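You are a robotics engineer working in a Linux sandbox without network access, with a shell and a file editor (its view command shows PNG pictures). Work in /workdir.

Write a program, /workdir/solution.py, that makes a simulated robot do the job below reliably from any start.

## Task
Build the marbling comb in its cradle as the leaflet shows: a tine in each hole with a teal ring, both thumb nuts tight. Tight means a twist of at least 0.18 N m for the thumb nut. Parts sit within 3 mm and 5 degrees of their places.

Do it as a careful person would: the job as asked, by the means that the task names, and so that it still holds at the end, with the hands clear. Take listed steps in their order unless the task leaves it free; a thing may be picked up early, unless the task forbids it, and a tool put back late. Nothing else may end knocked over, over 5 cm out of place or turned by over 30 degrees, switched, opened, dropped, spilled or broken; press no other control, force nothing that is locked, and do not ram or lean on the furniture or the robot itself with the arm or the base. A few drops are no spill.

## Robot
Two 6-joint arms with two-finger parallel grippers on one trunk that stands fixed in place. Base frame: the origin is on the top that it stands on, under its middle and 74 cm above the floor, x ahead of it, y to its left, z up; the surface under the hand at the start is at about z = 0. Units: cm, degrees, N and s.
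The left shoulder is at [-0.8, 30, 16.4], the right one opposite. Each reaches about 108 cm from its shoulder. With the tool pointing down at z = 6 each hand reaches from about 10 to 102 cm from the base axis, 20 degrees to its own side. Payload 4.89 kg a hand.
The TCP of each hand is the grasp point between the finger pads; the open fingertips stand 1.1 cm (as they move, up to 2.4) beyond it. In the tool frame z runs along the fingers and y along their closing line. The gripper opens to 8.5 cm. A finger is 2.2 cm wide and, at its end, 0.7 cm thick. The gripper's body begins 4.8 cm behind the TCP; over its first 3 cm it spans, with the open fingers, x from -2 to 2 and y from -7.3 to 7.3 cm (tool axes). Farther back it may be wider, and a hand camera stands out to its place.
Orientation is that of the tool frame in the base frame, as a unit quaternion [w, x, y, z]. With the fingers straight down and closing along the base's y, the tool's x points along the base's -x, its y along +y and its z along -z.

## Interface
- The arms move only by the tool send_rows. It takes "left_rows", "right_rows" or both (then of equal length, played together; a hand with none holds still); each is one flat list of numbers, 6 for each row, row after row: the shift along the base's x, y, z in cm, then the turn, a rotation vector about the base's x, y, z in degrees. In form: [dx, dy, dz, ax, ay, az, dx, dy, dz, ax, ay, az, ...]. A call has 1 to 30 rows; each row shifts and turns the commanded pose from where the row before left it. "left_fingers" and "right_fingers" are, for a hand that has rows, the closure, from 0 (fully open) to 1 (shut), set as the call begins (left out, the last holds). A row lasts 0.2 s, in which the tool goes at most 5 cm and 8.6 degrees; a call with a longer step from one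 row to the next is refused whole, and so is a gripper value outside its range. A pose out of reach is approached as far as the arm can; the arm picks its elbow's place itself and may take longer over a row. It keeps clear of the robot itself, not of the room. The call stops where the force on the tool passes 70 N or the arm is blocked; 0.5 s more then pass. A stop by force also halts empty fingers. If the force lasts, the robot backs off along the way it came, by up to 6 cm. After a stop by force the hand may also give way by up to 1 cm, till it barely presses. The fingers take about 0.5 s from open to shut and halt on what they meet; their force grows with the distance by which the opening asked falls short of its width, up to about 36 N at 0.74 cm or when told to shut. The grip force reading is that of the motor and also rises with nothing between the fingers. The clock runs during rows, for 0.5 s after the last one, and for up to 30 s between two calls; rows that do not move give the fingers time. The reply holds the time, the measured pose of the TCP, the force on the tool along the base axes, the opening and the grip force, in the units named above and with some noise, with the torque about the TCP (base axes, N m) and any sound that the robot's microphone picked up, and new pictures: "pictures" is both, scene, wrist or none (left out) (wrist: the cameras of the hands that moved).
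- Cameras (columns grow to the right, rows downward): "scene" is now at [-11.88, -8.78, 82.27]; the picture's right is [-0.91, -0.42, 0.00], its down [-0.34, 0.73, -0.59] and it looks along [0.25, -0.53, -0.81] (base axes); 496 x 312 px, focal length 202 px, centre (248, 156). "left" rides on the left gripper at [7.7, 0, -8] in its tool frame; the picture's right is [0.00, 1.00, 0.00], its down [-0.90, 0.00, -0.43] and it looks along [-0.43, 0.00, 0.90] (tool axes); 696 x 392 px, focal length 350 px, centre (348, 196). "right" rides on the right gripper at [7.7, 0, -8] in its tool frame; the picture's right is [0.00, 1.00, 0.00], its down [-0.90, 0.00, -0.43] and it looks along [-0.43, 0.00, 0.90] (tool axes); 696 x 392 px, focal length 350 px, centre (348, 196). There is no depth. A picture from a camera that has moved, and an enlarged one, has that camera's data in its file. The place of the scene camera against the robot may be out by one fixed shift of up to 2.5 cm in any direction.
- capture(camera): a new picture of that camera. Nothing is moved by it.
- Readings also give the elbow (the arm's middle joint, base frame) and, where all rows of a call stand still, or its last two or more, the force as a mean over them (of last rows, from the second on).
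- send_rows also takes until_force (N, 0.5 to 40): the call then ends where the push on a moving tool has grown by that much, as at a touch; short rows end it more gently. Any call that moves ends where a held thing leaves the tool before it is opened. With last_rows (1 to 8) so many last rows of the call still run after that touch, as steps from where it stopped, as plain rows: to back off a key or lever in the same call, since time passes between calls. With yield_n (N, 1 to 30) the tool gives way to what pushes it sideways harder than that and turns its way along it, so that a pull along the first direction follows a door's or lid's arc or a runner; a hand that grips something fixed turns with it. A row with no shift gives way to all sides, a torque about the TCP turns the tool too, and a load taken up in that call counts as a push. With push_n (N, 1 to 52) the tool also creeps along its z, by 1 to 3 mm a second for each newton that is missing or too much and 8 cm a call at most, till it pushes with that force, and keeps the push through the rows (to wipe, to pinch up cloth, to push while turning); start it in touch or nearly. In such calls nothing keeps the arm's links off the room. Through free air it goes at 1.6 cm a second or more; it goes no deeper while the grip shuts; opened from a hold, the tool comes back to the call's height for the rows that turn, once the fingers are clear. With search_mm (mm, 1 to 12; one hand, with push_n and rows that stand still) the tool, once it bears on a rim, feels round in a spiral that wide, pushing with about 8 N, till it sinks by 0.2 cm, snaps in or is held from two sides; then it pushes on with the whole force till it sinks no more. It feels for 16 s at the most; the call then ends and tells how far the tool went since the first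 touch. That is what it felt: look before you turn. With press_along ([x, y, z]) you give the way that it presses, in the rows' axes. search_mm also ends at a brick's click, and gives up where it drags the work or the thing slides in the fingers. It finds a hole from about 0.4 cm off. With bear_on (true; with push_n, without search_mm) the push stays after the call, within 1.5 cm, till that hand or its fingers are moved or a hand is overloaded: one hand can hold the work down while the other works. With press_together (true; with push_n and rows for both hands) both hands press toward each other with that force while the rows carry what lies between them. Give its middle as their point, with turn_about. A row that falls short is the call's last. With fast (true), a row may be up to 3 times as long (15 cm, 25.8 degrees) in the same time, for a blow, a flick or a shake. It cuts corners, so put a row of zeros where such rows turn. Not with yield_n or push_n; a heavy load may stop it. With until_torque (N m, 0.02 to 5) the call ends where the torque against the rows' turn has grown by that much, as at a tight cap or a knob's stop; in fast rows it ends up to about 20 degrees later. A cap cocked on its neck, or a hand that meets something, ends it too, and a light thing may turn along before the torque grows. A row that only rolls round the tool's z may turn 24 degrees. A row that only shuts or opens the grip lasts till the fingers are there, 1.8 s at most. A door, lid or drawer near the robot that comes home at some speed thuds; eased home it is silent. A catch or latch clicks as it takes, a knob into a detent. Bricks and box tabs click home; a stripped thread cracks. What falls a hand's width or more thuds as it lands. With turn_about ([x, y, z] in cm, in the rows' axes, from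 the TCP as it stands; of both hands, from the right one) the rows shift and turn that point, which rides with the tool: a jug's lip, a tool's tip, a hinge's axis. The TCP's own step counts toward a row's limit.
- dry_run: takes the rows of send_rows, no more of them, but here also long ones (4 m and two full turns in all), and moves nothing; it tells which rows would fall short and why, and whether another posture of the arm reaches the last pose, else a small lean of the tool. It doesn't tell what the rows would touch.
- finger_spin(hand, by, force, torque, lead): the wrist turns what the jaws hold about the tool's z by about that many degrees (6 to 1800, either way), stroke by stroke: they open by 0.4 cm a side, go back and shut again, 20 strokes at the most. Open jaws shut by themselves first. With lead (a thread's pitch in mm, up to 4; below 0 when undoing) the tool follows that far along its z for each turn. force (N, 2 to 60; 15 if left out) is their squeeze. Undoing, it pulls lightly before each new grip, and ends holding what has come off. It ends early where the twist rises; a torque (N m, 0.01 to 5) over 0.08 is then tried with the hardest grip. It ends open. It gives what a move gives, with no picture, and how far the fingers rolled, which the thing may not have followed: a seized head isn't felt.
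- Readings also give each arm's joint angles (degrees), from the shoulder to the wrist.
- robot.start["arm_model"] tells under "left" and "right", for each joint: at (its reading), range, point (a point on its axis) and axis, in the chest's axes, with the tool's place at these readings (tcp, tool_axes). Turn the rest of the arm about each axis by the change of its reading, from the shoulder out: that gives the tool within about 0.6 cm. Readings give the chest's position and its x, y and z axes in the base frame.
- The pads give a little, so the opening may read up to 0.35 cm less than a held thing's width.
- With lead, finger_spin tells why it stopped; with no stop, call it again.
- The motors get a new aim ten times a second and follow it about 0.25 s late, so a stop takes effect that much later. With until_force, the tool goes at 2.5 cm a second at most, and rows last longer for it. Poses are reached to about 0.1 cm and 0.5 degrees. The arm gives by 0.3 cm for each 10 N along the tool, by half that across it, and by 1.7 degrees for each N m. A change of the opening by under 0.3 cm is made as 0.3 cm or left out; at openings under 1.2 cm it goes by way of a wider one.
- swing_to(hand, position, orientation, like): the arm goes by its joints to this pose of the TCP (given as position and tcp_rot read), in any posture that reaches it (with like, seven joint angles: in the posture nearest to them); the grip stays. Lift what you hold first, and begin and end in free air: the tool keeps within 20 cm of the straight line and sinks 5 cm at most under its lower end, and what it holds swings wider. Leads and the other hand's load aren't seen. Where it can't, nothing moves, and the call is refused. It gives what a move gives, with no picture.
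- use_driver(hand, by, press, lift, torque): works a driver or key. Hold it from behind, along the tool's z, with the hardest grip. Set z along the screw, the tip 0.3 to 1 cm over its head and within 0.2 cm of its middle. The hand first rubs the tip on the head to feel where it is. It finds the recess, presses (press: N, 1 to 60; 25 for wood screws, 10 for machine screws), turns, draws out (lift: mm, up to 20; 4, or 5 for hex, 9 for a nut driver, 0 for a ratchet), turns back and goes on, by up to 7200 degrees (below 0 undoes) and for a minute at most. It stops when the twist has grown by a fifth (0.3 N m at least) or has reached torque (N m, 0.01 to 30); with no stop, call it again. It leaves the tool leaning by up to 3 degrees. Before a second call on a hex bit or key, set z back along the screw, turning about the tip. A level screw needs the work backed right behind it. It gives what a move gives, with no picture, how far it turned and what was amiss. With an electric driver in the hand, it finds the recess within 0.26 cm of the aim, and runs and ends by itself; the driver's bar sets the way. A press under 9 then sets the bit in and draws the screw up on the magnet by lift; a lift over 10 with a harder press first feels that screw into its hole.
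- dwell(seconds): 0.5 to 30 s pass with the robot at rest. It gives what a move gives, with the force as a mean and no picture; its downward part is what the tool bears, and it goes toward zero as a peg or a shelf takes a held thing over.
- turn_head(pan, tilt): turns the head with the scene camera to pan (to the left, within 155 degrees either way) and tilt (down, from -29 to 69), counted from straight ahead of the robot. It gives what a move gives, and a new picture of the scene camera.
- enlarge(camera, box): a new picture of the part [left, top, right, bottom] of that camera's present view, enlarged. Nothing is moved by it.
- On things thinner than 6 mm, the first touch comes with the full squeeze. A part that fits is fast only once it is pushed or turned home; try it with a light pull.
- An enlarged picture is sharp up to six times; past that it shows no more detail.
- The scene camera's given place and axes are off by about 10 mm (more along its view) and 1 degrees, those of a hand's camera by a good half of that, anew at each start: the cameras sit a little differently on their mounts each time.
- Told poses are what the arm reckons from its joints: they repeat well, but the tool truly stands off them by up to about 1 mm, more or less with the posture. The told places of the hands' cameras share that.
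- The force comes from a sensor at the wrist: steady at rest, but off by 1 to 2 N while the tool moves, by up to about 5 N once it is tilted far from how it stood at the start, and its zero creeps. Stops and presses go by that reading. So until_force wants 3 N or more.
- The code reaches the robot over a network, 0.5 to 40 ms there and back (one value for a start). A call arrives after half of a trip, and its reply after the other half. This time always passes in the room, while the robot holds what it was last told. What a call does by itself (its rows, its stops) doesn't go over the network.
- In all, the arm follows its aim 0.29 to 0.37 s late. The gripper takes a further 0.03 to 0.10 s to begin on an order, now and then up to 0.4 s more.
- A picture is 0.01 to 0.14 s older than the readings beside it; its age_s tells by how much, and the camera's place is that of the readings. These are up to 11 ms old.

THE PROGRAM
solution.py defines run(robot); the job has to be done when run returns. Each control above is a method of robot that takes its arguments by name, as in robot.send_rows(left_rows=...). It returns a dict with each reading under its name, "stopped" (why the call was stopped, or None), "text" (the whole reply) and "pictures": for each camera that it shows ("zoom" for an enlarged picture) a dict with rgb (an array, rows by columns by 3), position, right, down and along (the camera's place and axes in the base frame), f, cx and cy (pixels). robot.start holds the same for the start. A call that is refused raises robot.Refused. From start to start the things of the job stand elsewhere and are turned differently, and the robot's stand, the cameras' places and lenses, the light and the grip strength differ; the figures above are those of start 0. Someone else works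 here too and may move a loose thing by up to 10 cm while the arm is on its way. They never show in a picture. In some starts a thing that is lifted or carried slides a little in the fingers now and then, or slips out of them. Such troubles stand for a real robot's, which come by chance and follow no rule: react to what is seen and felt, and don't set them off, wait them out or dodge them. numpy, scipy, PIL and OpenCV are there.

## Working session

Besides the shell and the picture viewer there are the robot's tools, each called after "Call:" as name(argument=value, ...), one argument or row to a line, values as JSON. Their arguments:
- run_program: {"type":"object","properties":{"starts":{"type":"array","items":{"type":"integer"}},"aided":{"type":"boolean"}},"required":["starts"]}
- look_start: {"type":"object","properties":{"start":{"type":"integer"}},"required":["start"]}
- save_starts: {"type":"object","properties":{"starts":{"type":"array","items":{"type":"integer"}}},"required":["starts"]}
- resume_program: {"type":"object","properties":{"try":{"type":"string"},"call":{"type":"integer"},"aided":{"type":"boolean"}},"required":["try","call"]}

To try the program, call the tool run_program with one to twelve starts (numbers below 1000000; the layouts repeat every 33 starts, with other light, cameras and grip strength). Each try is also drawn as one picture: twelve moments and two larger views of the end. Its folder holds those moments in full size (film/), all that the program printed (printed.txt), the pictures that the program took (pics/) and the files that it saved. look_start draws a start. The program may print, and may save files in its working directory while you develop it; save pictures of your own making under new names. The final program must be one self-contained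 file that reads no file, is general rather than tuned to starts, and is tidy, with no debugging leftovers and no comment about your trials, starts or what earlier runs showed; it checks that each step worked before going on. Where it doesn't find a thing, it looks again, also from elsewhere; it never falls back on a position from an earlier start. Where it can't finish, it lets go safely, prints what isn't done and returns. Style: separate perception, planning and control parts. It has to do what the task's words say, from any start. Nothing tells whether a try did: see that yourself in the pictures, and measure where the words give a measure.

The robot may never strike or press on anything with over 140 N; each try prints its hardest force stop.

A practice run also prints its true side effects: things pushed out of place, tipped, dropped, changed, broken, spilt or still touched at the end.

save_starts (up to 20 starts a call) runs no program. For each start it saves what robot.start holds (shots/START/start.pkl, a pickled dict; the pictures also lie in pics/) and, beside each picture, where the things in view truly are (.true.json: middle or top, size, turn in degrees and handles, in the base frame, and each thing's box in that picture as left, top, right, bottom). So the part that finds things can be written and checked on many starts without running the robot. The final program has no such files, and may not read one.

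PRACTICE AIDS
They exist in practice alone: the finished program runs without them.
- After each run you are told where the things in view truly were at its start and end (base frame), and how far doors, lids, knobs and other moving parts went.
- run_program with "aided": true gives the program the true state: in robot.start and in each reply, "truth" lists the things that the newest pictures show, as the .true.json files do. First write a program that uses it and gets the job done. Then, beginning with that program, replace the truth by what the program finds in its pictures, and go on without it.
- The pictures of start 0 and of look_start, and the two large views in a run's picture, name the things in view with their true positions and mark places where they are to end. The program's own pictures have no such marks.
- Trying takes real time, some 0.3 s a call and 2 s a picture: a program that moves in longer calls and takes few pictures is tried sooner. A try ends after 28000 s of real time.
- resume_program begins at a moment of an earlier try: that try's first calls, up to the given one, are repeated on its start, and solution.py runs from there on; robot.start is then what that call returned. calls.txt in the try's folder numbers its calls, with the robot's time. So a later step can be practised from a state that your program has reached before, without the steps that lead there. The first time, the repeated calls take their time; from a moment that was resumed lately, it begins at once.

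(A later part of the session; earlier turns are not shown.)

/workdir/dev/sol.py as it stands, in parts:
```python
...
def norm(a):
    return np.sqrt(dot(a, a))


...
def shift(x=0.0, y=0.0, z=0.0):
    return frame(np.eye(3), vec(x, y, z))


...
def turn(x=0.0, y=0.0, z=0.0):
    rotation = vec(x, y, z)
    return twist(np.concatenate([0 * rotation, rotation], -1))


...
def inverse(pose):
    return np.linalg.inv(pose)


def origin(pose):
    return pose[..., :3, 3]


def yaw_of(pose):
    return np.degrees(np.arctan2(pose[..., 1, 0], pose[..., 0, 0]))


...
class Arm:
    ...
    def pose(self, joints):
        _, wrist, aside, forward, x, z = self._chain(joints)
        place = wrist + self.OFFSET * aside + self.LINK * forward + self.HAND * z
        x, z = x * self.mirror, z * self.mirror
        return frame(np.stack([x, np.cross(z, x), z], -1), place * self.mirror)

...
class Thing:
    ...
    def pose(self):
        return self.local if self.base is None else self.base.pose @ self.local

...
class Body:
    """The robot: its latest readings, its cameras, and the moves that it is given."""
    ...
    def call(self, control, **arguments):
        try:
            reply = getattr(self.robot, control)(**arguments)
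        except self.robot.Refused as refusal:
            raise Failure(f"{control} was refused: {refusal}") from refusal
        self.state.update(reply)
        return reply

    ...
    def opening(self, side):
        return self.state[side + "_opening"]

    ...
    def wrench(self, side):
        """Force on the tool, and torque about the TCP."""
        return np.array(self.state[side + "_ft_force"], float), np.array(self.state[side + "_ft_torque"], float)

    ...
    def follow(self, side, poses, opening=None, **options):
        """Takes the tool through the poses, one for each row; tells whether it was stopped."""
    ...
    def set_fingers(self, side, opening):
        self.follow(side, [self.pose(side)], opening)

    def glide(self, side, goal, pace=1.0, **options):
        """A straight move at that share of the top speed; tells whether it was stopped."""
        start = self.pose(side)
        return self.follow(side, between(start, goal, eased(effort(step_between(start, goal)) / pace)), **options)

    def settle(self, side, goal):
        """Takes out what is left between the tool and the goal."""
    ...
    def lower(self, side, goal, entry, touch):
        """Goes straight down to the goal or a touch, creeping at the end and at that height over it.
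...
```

```bash
cd /workdir; grep "^##" runs/025_start7/trace.txt | awk '/carry thumb/{n++} n>=2' | cut -c1-170 | awk '/stroke/{k++; if(k>4 && k%6 && $0 !~ /True/) next} {print}' | head -70;  grep "^##" runs/025_start2/trace.txt | cut -c1-330 | tail -8
```

```text
## 451 carry thumb nut left 1.3 [ 37.7 -23.2   0. ] [ 20.4 -46.4   9. ]
##    confirm thumb nut 1.0 0.94 [-0.07 -0.04  0.   -0.    0.   -0.  ]
##    confirm thumb nut 0.95 0.95 [-0.01 -0.    0.   -0.    0.    0.  ]
##    held 1.0 0.88 [-0.11  0.01  0.04 -0.47 -1.21  0.19]
##    held 0.97 0.88 [ 0.1   0.03 -0.04 -0.15  0.12  0.05]
##    base 0.89 0.1 [ 0.16 -0.09  0.02 -0.03 -0.05 -0.01]
##    held 1.0 0.82 [-0.08  0.01  0.02 -0.06 -0.44  0.03]
##    base 0.89 0.11 [ 0.02  0.01  0.05  0.01 -0.04  0.06]
##    lowered 0 0 -0.01 [0.4 2.2 3.9]
##    base 1.0 0.15 [ 0.14 -0.11 -0.04  0.01  0.01  0.08]
##    seated 0.93 0.94 [-0.01  0.02  0.05 -0.17  0.1   0.  ] 0.05
## 495 screw right 60.0 6.6
##    nut 0.98 [ 0.19 -0.04  0.03  0.06 -0.16 -0.  ]
##    stroke 60 False free [-1.2  0.3  0.5] 0.24 shut [-3.4  1.5  0.8] 0.23 end [-2.6  3.8  4.4] -0.1 -0.038
##    stroke 60 False free [-1.2  1.2  0.1] 0.28 shut [-2.9  2.8  1.2] 0.2 end [-1.5  1.2  0.6] -0.03 -0.009
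##    stroke 60 False free [-0.9  0.7  0.2] 0.24 shut [-1.5  1.9  1. ] 0.23 end [-2.4 -0.1  1. ] -0.05 -0.047
##    stroke 60 False free [-1.1  0.4  0.6] 0.24 shut [-1.4  0.7  0.8] 0.21 end [-2.9  0.4  4.9] -0.02 -0.007
##    stroke 60 False free [-1.3  0.6  0.1] 0.28 shut [0.3 3.3 1. ] 0.24 end [1.7 2.7 3.9] -0.04 -0.003
##    stroke 60 False free [-1.   0.5  0.5] 0.23 shut [-3.   1.7  1.1] 0.17 end [0.4 2.2 0.3] -0.11 -0.08
##    stroke 60 False free [-0.7  0.5  0.8] 0.22 shut [-2.3  0.9  0.9] 0.22 end [ 0.   1.1 -0.1] -0.06 -0.044
##    stroke 60 False free [0.1 0.4 1.1] 0.12 shut [-1.3  0.5  0.8] 0.19 end [ 0.3 -1.1  0.4] 0.03 0.013
##    stroke 60 False free [-0.4  0.3  0. ] 0.17 shut [-2.7  2.1  1.2] 0.19 end [ 1.  -2.7 -0.2] -0.04 -0.082
## 856 carry thumb nut right 0.7 [ 30.  -26.9  -0. ] [ 20.6 -25.6   9. ]
##    confirm thumb nut 0.95 1.0 [-0.    0.03  0.    0.   -0.    0.  ]
##    confirm thumb nut 0.91 1.0 [-0.05 -0.03  0.   -0.    0.    0.  ]
##    held 0.87 0.86 [-0.04  0.12 -0.01  0.18 -1.86  0.  ]
##    held 0.84 0.84 [-0.01  0.03 -0.01 -0.03 -0.97 -0.  ]
##    base 0.66 0.42 [-0.18 -0.1   0.04 -0.04  0.06  0.14]
##    held 0.86 0.86 [-0.02 -0.03 -0.01 -0.3  -0.35 -0.02]
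##    base 0.8 0.47 [-0.03 -0.01  0.01 -0.01  0.   -0.  ]
##    lowered 0 0 0.56 [-0.9  0.1 -0.5]
##    held 0.85 0.86 [-0.01 -0.   -0.01 -0.15 -0.22 -0.01]
##    base 0.93 0.49 [-0.    0.01 -0.01  0.03  0.   -0.02]
##    lowered 0 0 0.59 [ 0.   0.6 -0.6]
##    held 0.84 0.85 [ 0.01  0.01 -0.01  0.   -0.05  0.  ]
##    base 0.88 0.46 [ 0.02 -0.03  0.    0.05  0.   -0.03]
##    lowered 0.16 0 -0.07 [-0.6  1.5 -0.9]
##    base 0.91 0.48 [-0.19 -0.08 -0.    0.04  0.05  0.18]
##    seated 0.9 1.0 [-0.05 -0.03 -0.07 -0.1  -0.11 -0.  ] 0.1
## 912 screw left 210.0 1.8
##    nut 0.98 [-0.05  0.03  0.1  -0.03  0.05 -0.  ]
##    stroke 210 False free [-1.2  0.5 -0.2] 0.02 shut [-1.5 -0.1  0. ] 0.01 end [-1.3  0.2  1.1] 0.02 0.018
##    stroke 18 False free [-0.4  0.5 -0.3] 0.0 shut [-0.6 -0.8  0. ] 0.01 end [-0.1  0.1  0.6] 0.03 0.03
## 1127 screw left 210.0 1.8
##    nut 0.96 [-0.02  0.03  0.11 -0.05  0.02  0.  ]
##    stroke 4 True free [-0.8 -0.1 -0.2] 0.03 shut [-0.2 -0.1 -0.2] 0.03 end [-0.4 -0.4  0. ] -0.08 -0.079
## 1181 screw right 60.0 6.6
##    nut 0.97 [ 0.12  0.05  0.05  0.02 -0.08 -0.  ]
##    stroke 60 False free [-0.4  1.  -0.2] 0.19 shut [-0.5  0.8 -0.5] 0.22 end [-0.5 -3.3 -0.3] -0.06 -0.108
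##    stroke 27 True free [-0.3  0.8  0.1] 0.15 shut [-0.7  0.8  0.9] 0.19 end [-0.1  0.3  0.3] 0.07 0.074
## 1277 screw left 210.0 1.8
##    nut 1.0 [ 0.02  0.06  0.11 -0.06  0.02 -0.  ]
##    stroke 0 True free [-0.8 -0.8  0. ] 0.04 shut [ 0.4 -1.   0.9] 0.1 end [-1.2  0.1 -0.6] -0.01 -0.01
## END 1301.8 cpu 50
##    mount right [-0.14  0.13  0.32 -0.66 -0.02  0.16] 0.047
##    mount right [-0.14  0.09  0.32 -0.71 -0.01  0.13] 0.038
##    mount left [-0.25  0.1   0.18  0.04  0.11  0.49] 0.063
##    mount left [-0.07  0.47  0.27  0.5  -0.12  0.4 ] 0.049
## Stopped, as no hand can carry the handle bar. Not done: fetch the far parts, seat the spine, set the tines, lay the handle bar, fasten the nuts.
## END 72.1 cpu 19
```

View /workdir/runs/025_start7/film.png

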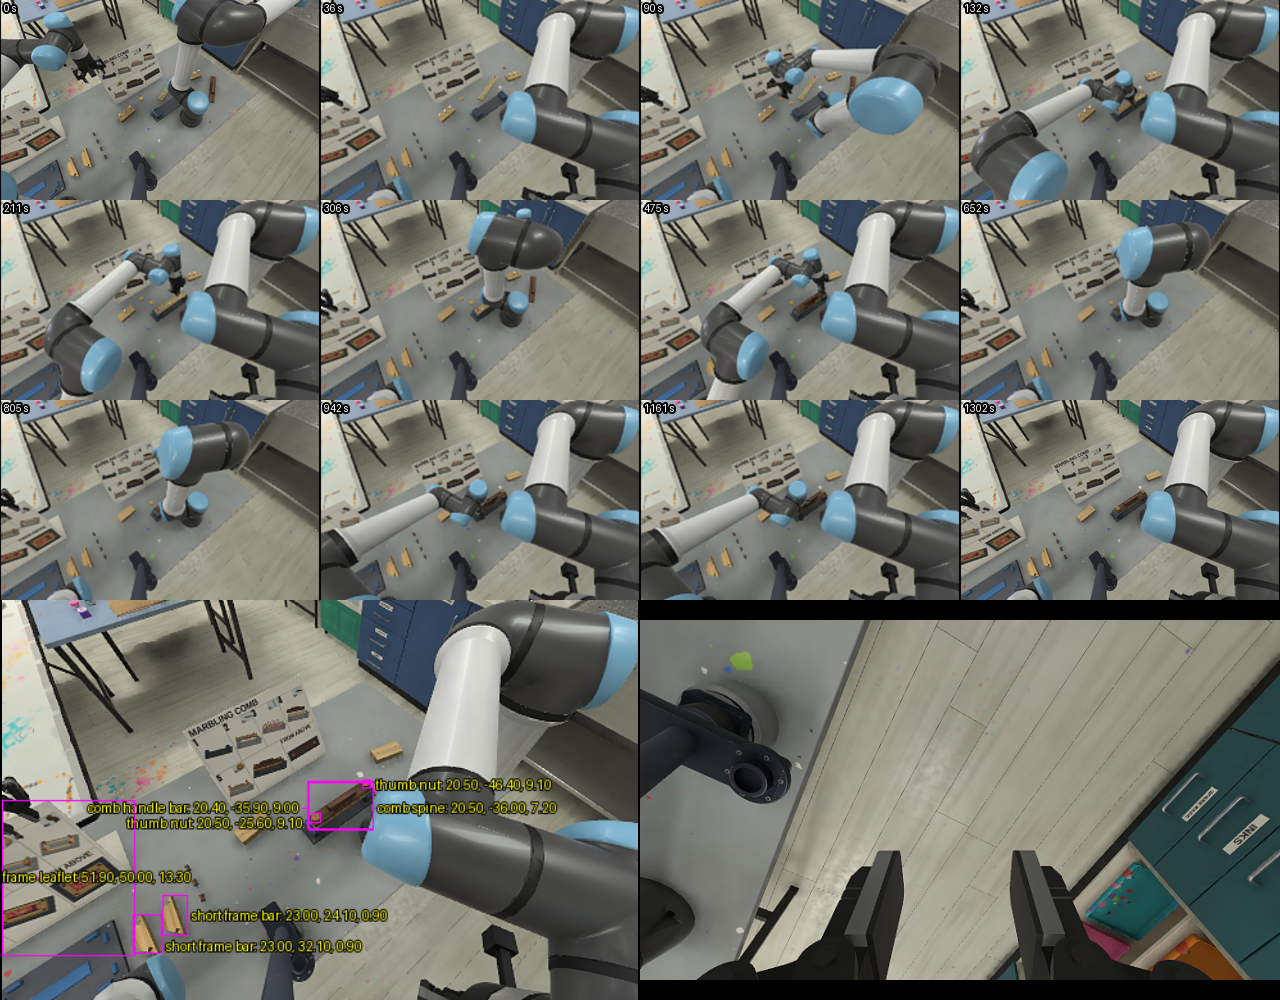

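```bash
cd /workdir; awk '$2>1150 && $2<1182' runs/025_start7/trace.txt | cut -c1-420; awk '$2>1255 && $2<1275' runs/025_start7/trace.txt | cut -c1-420;  grep "^##" runs/025_start7/trace.txt | awk '/carry/{n++} n>=1' | grep -v "stroke\|held\|base\|confirm" | cut -c1-130 | head -60
```

```text
732 1150.1 send_rows l n16 d[-0.08 -0.24 -0.02 -0.0 0.0 -70.16] {'until_torque': 0.28} p[20.7 -25.76 11.32] F[-0.9 0.6 0.7] T[-0.14 -0.15 0.14] o2.41 g39.1 
733 1151.2 send_rows l n1 d[0.0 0.0 0.0 0.0 0.0 0.0] {'left_fingers': 0.55} p[20.69 -25.76 11.31] F[-0.6 0.9 0.7] T[-0.14 -0.14 0.01] o3.8 g0.0 
734 1157.4 send_rows l n28 d[-0.33 0.26 -0.09 -0.06 -0.28 209.88]  p[20.38 -25.51 11.19] F[-0.8 -0.1 -0.2] T[0.02 -0.15 0.03] o3.8 g0.1 
735 1158.5 send_rows l n1 d[0.0 0.0 0.0 0.0 0.0 0.0] {'left_fingers': 1.0} p[20.38 -25.51 11.19] F[-0.2 -0.1 -0.2] T[0.01 -0.04 0.03] o2.56 g39.2 
736 1159.6 send_rows l n30 d[0.39 -0.01 -0.01 0.0 -0.04 -139.77] {'until_torque': 0.28} p[20.37 -25.47 11.19] F[-0.4 -0.4 0.0] T[0.01 -0.02 -0.08] o2.56 g39.2 stopped in row 3 (left hand): the torque grew by the amount asked; the commanded pose is now the measured one
737 1160.7 send_rows l n1 d[0.0 0.0 0.0 0.0 0.0 0.0] {'left_fingers': 0.55} p[20.37 -25.48 11.19] F[-0.4 -0.4 0.3] T[0.07 -0.08 0.02] o3.83 g0.0 
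738 1164.4 send_rows l n15 d[0.32 0.07 0.03 0.01 0.03 -101.51]  p[20.73 -25.46 11.17] F[-0.4 -0.2 0.4] T[0.0 -0.08 0.01] o3.83 g0.1 
739 1166.9 send_rows l n9 d[1.12 1.46 8.81 0.0 0.0 0.0]  p[21.82 -23.97 20.06] F[-0.7 -0.3 0.2] T[0.03 -0.14 0.0] o3.83 g0.1 
740 1166.9 dry_run
741 1171.6 send_rows l n19 d[22.23 52.57 16.61 13.2 4.96 127.53]  p[44.09 28.6 36.62] F[-0.8 0.0 0.7] T[0.0 -0.17 0.01] o3.83 g0.1 
742 1171.6 dry_run
743 1178.4 send_rows r n30 d[50.7 -15.82 -13.9 -36.38 -48.9 -205.73]  p[26.09 -31.61 22.66] F[-1.1 1.1 0.1] T[-0.11 -0.15 0.23] o3.8 g0.0 
744 1180.7 send_rows r n8 d[1.18 -9.66 -6.13 -20.08 -8.0 -38.14]  p[27.26 -41.21 16.55] F[0.2 -0.1 0.5] T[0.02 -0.07 0.1] o3.8 g0.1 
## 1181 screw right 60.0 6.6
745 1180.7 capture
746 1180.7 enlarge
791 1255.6 send_rows r n1 d[0.0 0.0 0.0 0.0 0.0 0.0] {'right_fingers': 1.0} p[21.12 -45.01 10.95] F[-0.7 0.8 0.9] T[0.02 -0.13 0.19] o2.56 g39.2 
792 1258.6 send_rows r n15 d[0.88 -1.18 -0.01 0.0 -0.08 -60.12] {'until_torque': 0.28} p[21.65 -45.33 10.98] F[-0.1 0.3 0.3] T[0.0 -0.05 0.07] o2.44 g38.9 stopped in row 8 (right hand): the torque grew by the amount asked; the commanded pose is now the measured one
793 1259.7 send_rows r n1 d[0.0 0.0 0.0 0.0 0.0 0.0] {'right_fingers': 0.55} p[21.64 -45.33 10.98] F[-0.4 0.2 -0.3] T[-0.07 -0.06 0.15] o3.8 g0.1 
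794 1260.7 send_rows r n2 d[0.07 -0.14 -0.03 -0.01 -0.05 -2.53]  p[21.66 -45.45 10.96] F[-0.7 0.3 -0.7] T[-0.09 -0.05 0.19] o3.8 g0.1 
795 1263.2 send_rows r n9 d[5.66 4.27 5.54 0.0 0.0 0.0]  p[27.44 -41.15 16.5] F[-0.3 -0.6 0.4] T[0.05 -0.13 0.08] o3.8 g0.0 
796 1263.2 dry_run
797 1270.6 send_rows r n30 d[-37.28 29.37 18.86 53.13 48.66 198.61]  p[-9.9 -11.83 35.31] F[-0.4 0.6 -1.5] T[-0.09 -0.08 0.0] o3.8 g0.1 
798 1272.8 send_rows r n8 d[-14.79 -3.96 1.3 3.33 8.43 44.71]  p[-24.66 -15.78 36.65] F[-0.1 0.7 -1.4] T[-0.07 -0.03 -0.01] o3.8 g0.2 
799 1272.8 dry_run
## 66 carry thumb nut right 2.4 [ 41.1 -68.8   0. ] [ 30. -27.   0.]
##    lowered 0 0 0.01 [ 0.6  0.9 -0.5]
##    lies 0.92 1.0 [ 0.04  0.08 -0.    0.    0.   -0.  ]
## 106 carry spine left 1.0 [ 33.1 -44.6   0. ] [ 20.5 -36.    4.8]
##    lowered 0 0 0.08 [-0.8  1.8  4.7]
##    seated 0.94 0.78 [ 0.05 -0.01  0.02 -0.04 -0.45  0.03] 0.07
## 143 carry tine left 0.6 [ 34.2 -12.7   0.4] [ 19.6 -34.5   1.4]
##    tine? 1.0 1.0 0.46
##    tine? 1.0 0.99 0.39
##    lowered 0 0 -0.04 [-1.1  0.2  0.9]
##    tine? 1.0 1.0 0.43
## 179 carry tine left 0.9 [33.  -4.7  0.4] [ 19.5 -40.5   1.4]
##    tine? 1.0 0.97 0.31
##    tine? 0.94 0.97 0.32
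##    lowered 0 0 4.27 [-0.7 -0.2  1.1]
##    lowered 0 0 0.01 [-0.7  0.4  0.9]
##    tine? 0.93 0.99 0.39
## 229 carry tine left 0.9 [33.4 -8.8  0.4] [ 21.3 -43.5   1.4]
##    tine? 1.0 1.0 0.34
##    tine? 1.0 0.99 0.3
##    lowered 0 0 0.0 [-0.1 -0.2  1. ]
##    tine? 0.93 1.0 0.43
## 274 carry tine right 1.4 [ 30.5 -63.3   0.4] [ 19.7 -28.5   1.4]
##    tine? 0.94 1.0 0.44
##    tine? 1.0 1.0 0.41
##    lowered 0 0 0.01 [-0.5  0.4 -0.2]
##    tine? 0.94 0.99 0.49
## 306 carry tine right 1.0 [ 28.8 -71.    0.4] [ 21.4 -31.5   1.4]
##    tine? 1.0 1.0 0.41
##    tine? 1.0 1.0 0.38
##    lowered 0 0 -0.02 [-0.2 -0.3  0.1]
##    tine? 1.0 1.0 0.45
## 340 carry tine right 1.4 [ 29.8 -67.1   0.4] [ 21.4 -37.5   1.4]
##    tine? 0.94 0.99 0.39
##    tine? 1.0 0.99 0.33
##    lowered 0 0 -0.01 [-0.6  0.4  0.3]
##    tine? 0.94 0.99 0.42
## 372 carry handle bar right 4.0 [ 12.5 -70.7   0. ] [ 20.5 -36.    7.2]
##    lowered 0 0 2.38 [-1.   0.8  1.2]
##    lowered 0 0 2.37 [-0.9  1.1  0.8]
##    lowered 0.16 0 -0.02 [-2.   0.   4.3]
##    seated 0.94 0.69 [ 0.02 -0.39 -0.1   0.09  0.07  0.18] 0.4
## 451 carry thumb nut left 1.3 [ 37.7 -23.2   0. ] [ 20.4 -46.4   9. ]
##    lowered 0 0 -0.01 [0.4 2.2 3.9]
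##    seated 0.93 0.94 [-0.01  0.02  0.05 -0.17  0.1   0.  ] 0.05
## 495 screw right 60.0 6.6
##    nut 0.98 [ 0.19 -0.04  0.03  0.06 -0.16 -0.  ]
## 856 carry thumb nut right 0.7 [ 30.  -26.9  -0. ] [ 20.6 -25.6   9. ]
##    lowered 0 0 0.56 [-0.9  0.1 -0.5]
##    lowered 0 0 0.59 [ 0.   0.6 -0.6]
##    lowered 0.16 0 -0.07 [-0.6  1.5 -0.9]
##    seated 0.9 1.0 [-0.05 -0.03 -0.07 -0.1  -0.11 -0.  ] 0.1
## 912 screw left 210.0 1.8
##    nut 0.98 [-0.05  0.03  0.1  -0.03  0.05 -0.  ]
## 1127 screw left 210.0 1.8
##    nut 0.96 [-0.02  0.03  0.11 -0.05  0.02  0.  ]
## 1181 screw right 60.0 6.6
##    nut 0.97 [ 0.12  0.05  0.05  0.02 -0.08 -0.  ]
## 1277 screw left 210.0 1.8
##    nut 1.0 [ 0.02  0.06  0.11 -0.06  0.02 -0.  ]
```

```bash
cd /workdir; cat > solution.py <<'E'
import sys; sys.path.insert(0,'/workdir/dev')
from sol import *
def run(robot):
    np.set_printoptions(suppress=True,precision=2)
    b=Body(robot); s='left' if b.pose('left')[1,3]<0 else 'right'
    P0=b.pose(s); c=shift(*(origin(P0)+2.0*P0[:3,2]))
    if s=='right': c=shift(20.55,-46.43,9.3)
    def axis():
        F,T=b.wrench(s); return T[2]+np.cross((origin(b.pose(s))-origin(c))/100,F)[2]
    def read(n=4,sec=0.5):
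        o=[]
        for _ in range(n): b.call('dwell',seconds=sec); o.append(axis())
        return np.array(o)
    print(read(6),read(6,3.0)); print(b.state['text'][-500:])
    for a in (np.arange(0,60,2) if s=='left' else np.arange(0,56,3)):
        P=c@turn(z=-a)@inverse(c)@P0
        b.follow(s,[P]); r=read(3)
        snd=[l for l in b.state['text'].split('\n') if 'sound' in l.lower() or 'heard' in l.lower()]
        print(a,round(yaw_of(P0@inverse(b.pose(s))),1),r,b.opening(s),b.wrench(s)[0],snd or '')
        if r.mean()>0.9: break
    b.set_fingers(s,3.8); print('open',read(6))
E
sed -n 730,738p runs/025_start7/calls.txt; grep -c . runs/025_start7/calls.txt; awk '$2>1158 && $2<1159.1 || $2>1255 && $2<1256' runs/025_start7/calls.txt
```

```text
730 1138.7 s send_rows
731 1145.4 s send_rows
732 1150.1 s send_rows
733 1151.2 s send_rows
734 1157.4 s send_rows
735 1158.5 s send_rows
736 1159.6 s send_rows
737 1160.7 s send_rows
738 1164.4 s send_rows
814
735 1158.5 s send_rows
791 1255.6 s send_rows
```

Call:
resume_program(
  try="025_start7",
  call=735,
)

```text
start 7: the program ran to its end; ended at 1310 s after 139 calls; force stops 0; side effects: none; picture: runs/026_start7/film.png
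truly, at the start (base frame, cm): comb spine middle [33.2, -44.5, 2.4], turned 111.0 degrees; comb tine middle [30.7, -63.1, 3.3], turned -105.0 degrees; comb tine middle [29.8, -67.0, 3.3], turned -105.0 degrees; comb tine middle [29.0, -70.9, 3.3], turned -105.0 degrees; comb handle bar middle [12.7, -70.7, 1.8], turned 128.0 degrees; thumb nut middle [37.6, -23.2, 0.7], turned 93.0 degrees; thumb nut middle [41.2, -68.5, 0.7], turned -62.0 degrees; tine holder middle [33.5, -8.7, 1.4], turned -82.0 degrees; comb leaflet middle [54.1, -27.6, 13.3], turned -89.0 degrees; tine holder middle [29.8, -67.0, 1.4], turned -103.0 degrees
truly, at the end (base frame, cm): comb spine middle [20.5, -36.0, 7.2], turned 90.0 degrees; comb handle bar middle [20.5, -35.9, 9.0], turned -90.0 degrees; thumb nut middle [20.5, -46.4, 9.2], turned 12.0 degrees; tine holder middle [33.5, -8.7, 1.4], turned -82.0 degrees; comb leaflet middle [54.1, -27.6, 13.3], turned -89.0 degrees; tine holder middle [29.8, -67.0, 1.4], turned -103.0 degrees
[0.03 0.03 0.03 0.03 0.04 0.03] [0.03 0.05 0.05 0.07 0.06 0.06]

left_elbow: [12.6, 21.91, 53.3]
right_position: [-24.63, -15.76, 36.64]
right_tcp_rot: [-0.001, 0.867, -0.498, -0.001]
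right_ft_force: [-0.1, 0.5, -2.2]
right_mean force: [-0.05, 0.3, -2.13]
right_ft_torque: [-0.05, -0.01, 0.0]
right_opening: 3.8
right_grip_force: 0.1
right_joint angles: [120.0, -15.1, 0.0, 100.1, 85.1, 90.0, -0.2]
right_elbow: [10.88, -51.91, 57.38]
chest position: [-0.0, -0.0, 16.41]
chest axes: [[1.0, 0.0, 0.0], [0.0, 1.0, 0.0], [0.0, 0.0, 1.0]]
head pan, tilt: [-36.6, 59.8]
0 0.0 [0.06 0.06 0.07] 2.56 [ 0.   0.1 -0.1] 
2 1.9 [0.09 0.09 0.08] 2.56 [-0.4  1.   0. ] 
4 3.8 [0.1  0.1  0.08] 2.56 [ 0.1  0.4 -0.3] 
6 6.3 [0.1  0.09 0.1 ] 2.56 [-0.2 -0.4  0.1] 
8 8.1 [0.14 0.13 0.12] 2.56 [-2.3 -2.2  0. ] 
10 9.8 [0.13 0.11 0.11] 2.56 [-1.5 -2.8  0.3] 
12 11.8 [0.13 0.11 0.1 ] 2.56 [-1.4 -3.  -0.4] 
14 14.3 [0.14 0.15 0.13] 2.56 [-1.2 -3.6 -0.2] 
16 15.8 [0.17 0.14 0.13] 2.56 [-2.3 -6.  -0.3] 
18 18.3 [0.17 0.14 0.14] 2.6 [-1.5 -7.7  0.3] 
20 19.8 [0.15 0.15 0.14] 2.6 [-3.5 -5.5  1.7] 
22 22.2 [0.18 0.16 0.16] 2.6 [-4.6 -8.8  0.4] 
24 23.9 [0.18 0.16 0.15] 2.6 [-4.9 -8.9  0.6] 
26 25.7 [0.16 0.16 0.15] 2.6 [-4.4 -9.7 -0.1] 
28 28.2 [0.16 0.17 0.17] 2.6 [ -6.7 -10.5   0.8] 
30 30.2 [0.18 0.17 0.17] 2.6 [ -7.  -10.6  -0.6] 
32 31.9 [0.17 0.16 0.13] 2.6 [ -5.3 -11.6   0.5] 
34 33.8 [0.16 0.15 0.14] 2.6 [-5.9 -6.6  1.2] 
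36 36.4 [0.09 0.09 0.07] 2.6 [-5.5 -6.4  1.7] 
38 37.9 [0.14 0.13 0.12] 2.56 [-7.2 -4.5  2.5] 
40 39.9 [0.09 0.09 0.08] 2.56 [-6.6 -6.5  2.7] 
42 42.3 [0.02 0.01 0.  ] 2.56 [-7.  -7.7  4.1] 
44 44.0 [0.04 0.05 0.04] 2.52 [-8.2 -5.5  5.1] 
46 46.2 [-0.03 -0.02 -0.04] 2.48 [-7.5 -5.6  6.5] 
48 47.9 [-0.04 -0.03 -0.01] 2.48 [-8.4 -5.4  5. ] 
50 49.4 [0.08 0.07 0.07] 2.44 [-8.1 -4.5  5.1] 
52 52.2 [0.17 0.16 0.15] 2.41 [-8.3 -8.   5. ] 
54 54.2 [0.16 0.15 0.14] 2.44 [-9.4 -3.1  6.6] 
56 55.7 [0.17 0.16 0.16] 2.44 [-10.3  -6.1   4.4] 
58 57.9 [0.19 0.15 0.14] 2.44 [-11.5  -4.4   5. ] 
open [ 0.   -0.02 -0.01  0.    0.   -0.02]
```

Call:
resume_program(
  try="025_start7",
  call=791,
)

```text
start 7: the program ran to its end; ended at 1365 s after 95 calls; force stops 0; side effects: none; picture: runs/027_start7/film.png
truly, at the start (base frame, cm): comb spine middle [33.2, -44.5, 2.4], turned 111.0 degrees; comb tine middle [30.7, -63.1, 3.3], turned -105.0 degrees; comb tine middle [29.8, -67.0, 3.3], turned -105.0 degrees; comb tine middle [29.0, -70.9, 3.3], turned -105.0 degrees; comb handle bar middle [12.7, -70.7, 1.8], turned 128.0 degrees; thumb nut middle [37.6, -23.2, 0.7], turned 93.0 degrees; thumb nut middle [41.2, -68.5, 0.7], turned -62.0 degrees; tine holder middle [33.5, -8.7, 1.4], turned -82.0 degrees; comb leaflet middle [54.1, -27.6, 13.3], turned -89.0 degrees; tine holder middle [29.8, -67.0, 1.4], turned -103.0 degrees
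truly, at the end (base frame, cm): comb spine middle [20.5, -36.0, 7.2], turned 90.0 degrees; comb tine middle [19.6, -40.5, 4.3], turned 74.0 degrees; comb tine middle [21.4, -43.6, 4.3], turned 2.0 degrees; comb tine middle [19.6, -34.6, 4.3], turned -96.0 degrees; comb tine middle [19.6, -28.5, 4.3], turned -45.0 degrees; comb tine middle [21.3, -37.5, 4.3], turned -111.0 degrees; comb handle bar middle [20.4, -36.0, 9.0], turned -90.0 degrees; thumb nut middle [20.5, -46.4, 9.1], turned 65.0 degrees; thumb nut middle [20.5, -25.6, 9.1], turned -36.0 degrees; tine holder middle [29.8, -67.0, 1.4], turned -103.0 degrees; comb leaflet middle [54.1, -27.6, 13.3], turned -89.0 degrees; frame leaflet middle [51.9, 50.0, 13.3], turned -90.0 degrees; tine holder middle [33.5, -8.7, 1.4], turned -82.0 degrees; short frame bar middle [23.0, 32.1, 0.9], turned 3.0 degrees; short frame bar middle [23.0, 24.1, 0.9], turned -3.0 degrees
[0.16 0.19 0.18 0.19 0.17 0.16] [0.21 0.19 0.2  0.18 0.23 0.22]
2]
left_elbow: [-5.1, 41.31, 57.4]
right_position: [21.1, -45.01, 10.95]
right_tcp_rot: [0.243, 0.749, 0.496, -0.366]
right_ft_force: [-0.8, 0.9, 0.9]
right_mean force: [-0.65, 0.86, 1.14]
right_ft_torque: [-0.04, -0.19, 0.2]
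right_opening: 2.56
right_grip_force: 39.0
right_joint angles: [3.0, -21.2, 0.0, 151.5, 101.0, 135.3, 128.3]
right_elbow: [-9.42, -42.11, 55.98]
chest position: [-0.0, -0.0, 16.41]
chest axes: [[1.0, 0.0, 0.0], [0.0, 1.0, 0.0], [0.0, 0.0, 1.0]]
head pan, tilt: [-36.6, 59.8]
0 0.1 [0.19 0.17 0.22] 2.56 [-0.9  0.5  1.5] 
3 2.8 [0.26 0.25 0.26] 2.56 [-0.2  1.4 -0.2] 
6 5.9 [0.31 0.25 0.29] 2.52 [-1.6  1.3  1.2] 
9 9.4 [0.28 0.3  0.26] 2.44 [-1.8  0.6  4.1] 
12 11.7 [0.34 0.32 0.31] 2.44 [-0.2  3.4  2.9] 
15 15.1 [0.33 0.3  0.34] 2.41 [-1.6 -0.3  3.9] 
18 17.9 [0.16 0.16 0.14] 2.41 [ 1.2 -0.6 -0.2] 
21 21.1 [0.22 0.21 0.15] 2.41 [-0.6 -0.4  0. ] 
24 24.0 [0.29 0.29 0.26] 2.41 [-0.3  0.7 -0.1] 
27 26.4 [0.5  0.46 0.44] 2.41 [-0.9 -0.5  0.4] 
30 29.8 [0.66 0.61 0.64] 2.44 [-2.4  1.7  0.9] 
33 33.1 [0.65 0.68 0.63] 2.48 [-0.8  4.   0.8] 
36 36.0 [0.58 0.58 0.55] 2.52 [-0.2  5.7 -0.4] 
39 39.1 [0.53 0.54 0.54] 2.52 [1.3 7.5 0.3] 
42 42.3 [0.51 0.49 0.51] 2.56 [ 2.7 10.3  0.4] 
45 45.2 [0.31 0.27 0.29] 2.56 [ 4.4 10.2  5.4] 
48 48.5 [ 0.08  0.07 -0.  ] 2.41 [ 8.2 11.4 12. ] 
51 50.9 [0.09 0.05 0.07] 2.37 [11.8 14.4 21.2] 
54 53.7 [0.19 0.12 0.15] 2.31 [17.3 17.4 28.1] 
open [-0.14 -0.17 -0.12 -0.14 -0.16 -0.17]
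```

```bash
cd /workdir; awk '$2>1180 && $2<1197' runs/025_start7/trace.txt | cut -c1-200; cat > solution.py <<'E'
import sys; sys.path.insert(0,'/workdir/dev')
from sol import *
def run(robot):
    np.set_printoptions(suppress=True,precision=2,linewidth=200)
    b=Body(robot); s='left' if b.pose('left')[1,3]<0 else 'right'
    P0=b.pose(s); c=shift(20.52,-25.58,9.3) if s=='left' else shift(20.6,-46.4,9.3)
    def axis():
        F,T=b.wrench(s); return T[2]+np.cross((origin(b.pose(s))-origin(c))/100,F)[2]
    def nut():
        r=b.call('capture',camera=s); n=[t for t in r['truth'] if 'nut' in t['name'] and abs(t['centre'][1]-c[1,3])<2]
        return (n[0]['yaw'],n[0]['centre'][2]) if n else None
    at=lambda a: c@turn(z=-a)@inverse(c)@P0
    b.set_fingers(s,3.8); A=np.arange(0,61,6)
    for order in (A,A[::-1]):
        o=[]
        for a in order: b.follow(s,[at(a)]); o.append(axis())
        print('free',np.array(o)[np.argsort(order)])
    print(nut())
    for stroke in range(2 if s=='left' else 4):
        b.glide(s,at(30)); b.glide(s,at(0)); b.settle(s,at(0)); b.set_fingers(s,0); o=[]
        for a in A:
            b.follow(s,[at(a)]); t=axis(); o.append(f"{t:.2f}/{b.opening(s)}/{norm(b.wrench(s)[0]):.0f}N"+(f"/{nut()}" if a%12==0 else ''))
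            if t>0.55: break
        print(' '.join(o)); b.set_fingers(s,3.8); print('open',round(axis(),2),nut())
        if t>0.55: break
E
```

```text
744 1180.7 send_rows r n8 d[1.18 -9.66 -6.13 -20.08 -8.0 -38.14]  p[27.26 -41.21 16.55] F[0.2 -0.1 0.5] T[0.02 -0.07 0.1] o3.8 g0.1 
## 1181 screw right 60.0 6.6
745 1180.7 capture
746 1180.7 enlarge
747 1185.0 send_rows r n9 d[-5.55 -4.26 -5.5 -0.23 -0.13 -0.01] {'until_force': 8} p[21.71 -45.46 11.08] F[-0.5 -0.3 0.2] T[0.02 -0.12 0.12] o3.8 g0.0 
748 1186.9 send_rows r n6 d[-0.61 0.47 -0.03 0.02 0.23 29.95]  p[21.13 -45.0 11.08] F[-1.1 0.5 0.3] T[-0.01 -0.17 0.24] o3.8 g0.1 
749 1187.8 send_rows r n1 d[-0.03 0.01 -0.03 0.32 0.0 -0.0]  p[21.13 -44.99 11.08] F[-0.9 0.5 0.0] T[-0.04 -0.15 0.23] o3.8 g0.1 
750 1189.3 send_rows r n1 d[0.0 0.0 0.0 0.0 0.0 0.0] {'right_fingers': 1.0} p[21.13 -44.99 11.08] F[-0.8 0.4 -0.2] T[-0.03 -0.07 0.21] o2.56 g39.2 
751 1193.0 send_rows r n15 d[0.87 -1.2 -0.04 -0.37 -0.26 -59.89] {'until_torque': 0.28} p[21.97 -46.18 11.05] F[1.3 -2.9 -0.8] T[0.26 0.02 0.03] o2.56 g39.1 
752 1194.0 send_rows r n1 d[0.0 0.0 0.0 0.0 0.0 0.0] {'right_fingers': 0.55} p[21.9 -46.2 11.04] F[0.4 -1.9 -0.7] T[0.12 0.07 -0.13] o3.83 g0.2 
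753 1196.7 send_rows r n10 d[-0.8 1.21 -0.0 0.33 -0.02 59.8]  p[21.15 -45.0 11.03] F[-0.3 0.5 -0.2] T[-0.07 -0.07 0.14] o3.83 g0.2 
```

Call:
resume_program(
  try="025_start7",
  call=735,
  aided=true,
)

```text
start 7: the program ran to its end; ended at 1220 s after 74 calls; force stops 0; side effects: none; picture: runs/028_start7/film.png
truly, at the start (base frame, cm): comb spine middle [33.2, -44.5, 2.4], turned 111.0 degrees; comb tine middle [30.7, -63.1, 3.3], turned -105.0 degrees; comb tine middle [29.8, -67.0, 3.3], turned -105.0 degrees; comb tine middle [29.0, -70.9, 3.3], turned -105.0 degrees; comb handle bar middle [12.7, -70.7, 1.8], turned 128.0 degrees; thumb nut middle [37.6, -23.2, 0.7], turned 93.0 degrees; thumb nut middle [41.2, -68.5, 0.7], turned -62.0 degrees; tine holder middle [33.5, -8.7, 1.4], turned -82.0 degrees; comb leaflet middle [54.1, -27.6, 13.3], turned -89.0 degrees; tine holder middle [29.8, -67.0, 1.4], turned -103.0 degrees
truly, at the end (base frame, cm): comb spine middle [20.5, -36.0, 7.2], turned 90.0 degrees; comb handle bar middle [20.5, -35.9, 9.0], turned -90.0 degrees; thumb nut middle [20.5, -46.4, 9.2], turned 12.0 degrees; thumb nut middle [20.5, -25.6, 9.1], turned -66.0 degrees; tine holder middle [33.5, -8.7, 1.4], turned -82.0 degrees; comb leaflet middle [54.1, -27.6, 13.3], turned -89.0 degrees; tine holder middle [29.8, -67.0, 1.4], turned -103.0 degrees
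free [ 0.02  0.02  0.03  0.01  0.01  0.01  0.02 -0.01  0.03  0.01  0.01]
free [ 0.04  0.    0.02 -0.01  0.02  0.02 -0.01  0.    0.    0.02  0.  ]
(-30.0, 9.1)
0.11/2.56/3N/(-31.0, 9.1) 0.24/2.56/6N 0.21/2.6/7N/(-39.0, 9.1) 0.22/2.6/7N 0.15/2.56/7N/(-40.0, 9.1) 0.03/2.52/3N -0.09/2.44/4N/(-40.0, 9.1) 0.30/2.41/1N 0.15/2.41/1N/(-48.0, 9.1) 0.45/2.41/0N 0.47/2.44/2N/(-58.0, 9.2)
open 0.0 (-58.0, 9.1)
-0.01/2.56/1N/(-58.0, 9.1) -0.07/2.48/1N 0.18/2.41/1N/(-58.0, 9.2) 0.40/2.44/1N 0.41/2.48/1N/(-63.0, 9.1) 0.20/2.56/2N 0.34/2.56/3N/(-65.0, 9.1) 0.25/2.6/2N 0.16/2.6/1N/(-66.0, 9.1) 0.06/2.52/0N -0.07/2.48/1N/(-66.0, 9.1)
open 0.01 (-66.0, 9.1)
```

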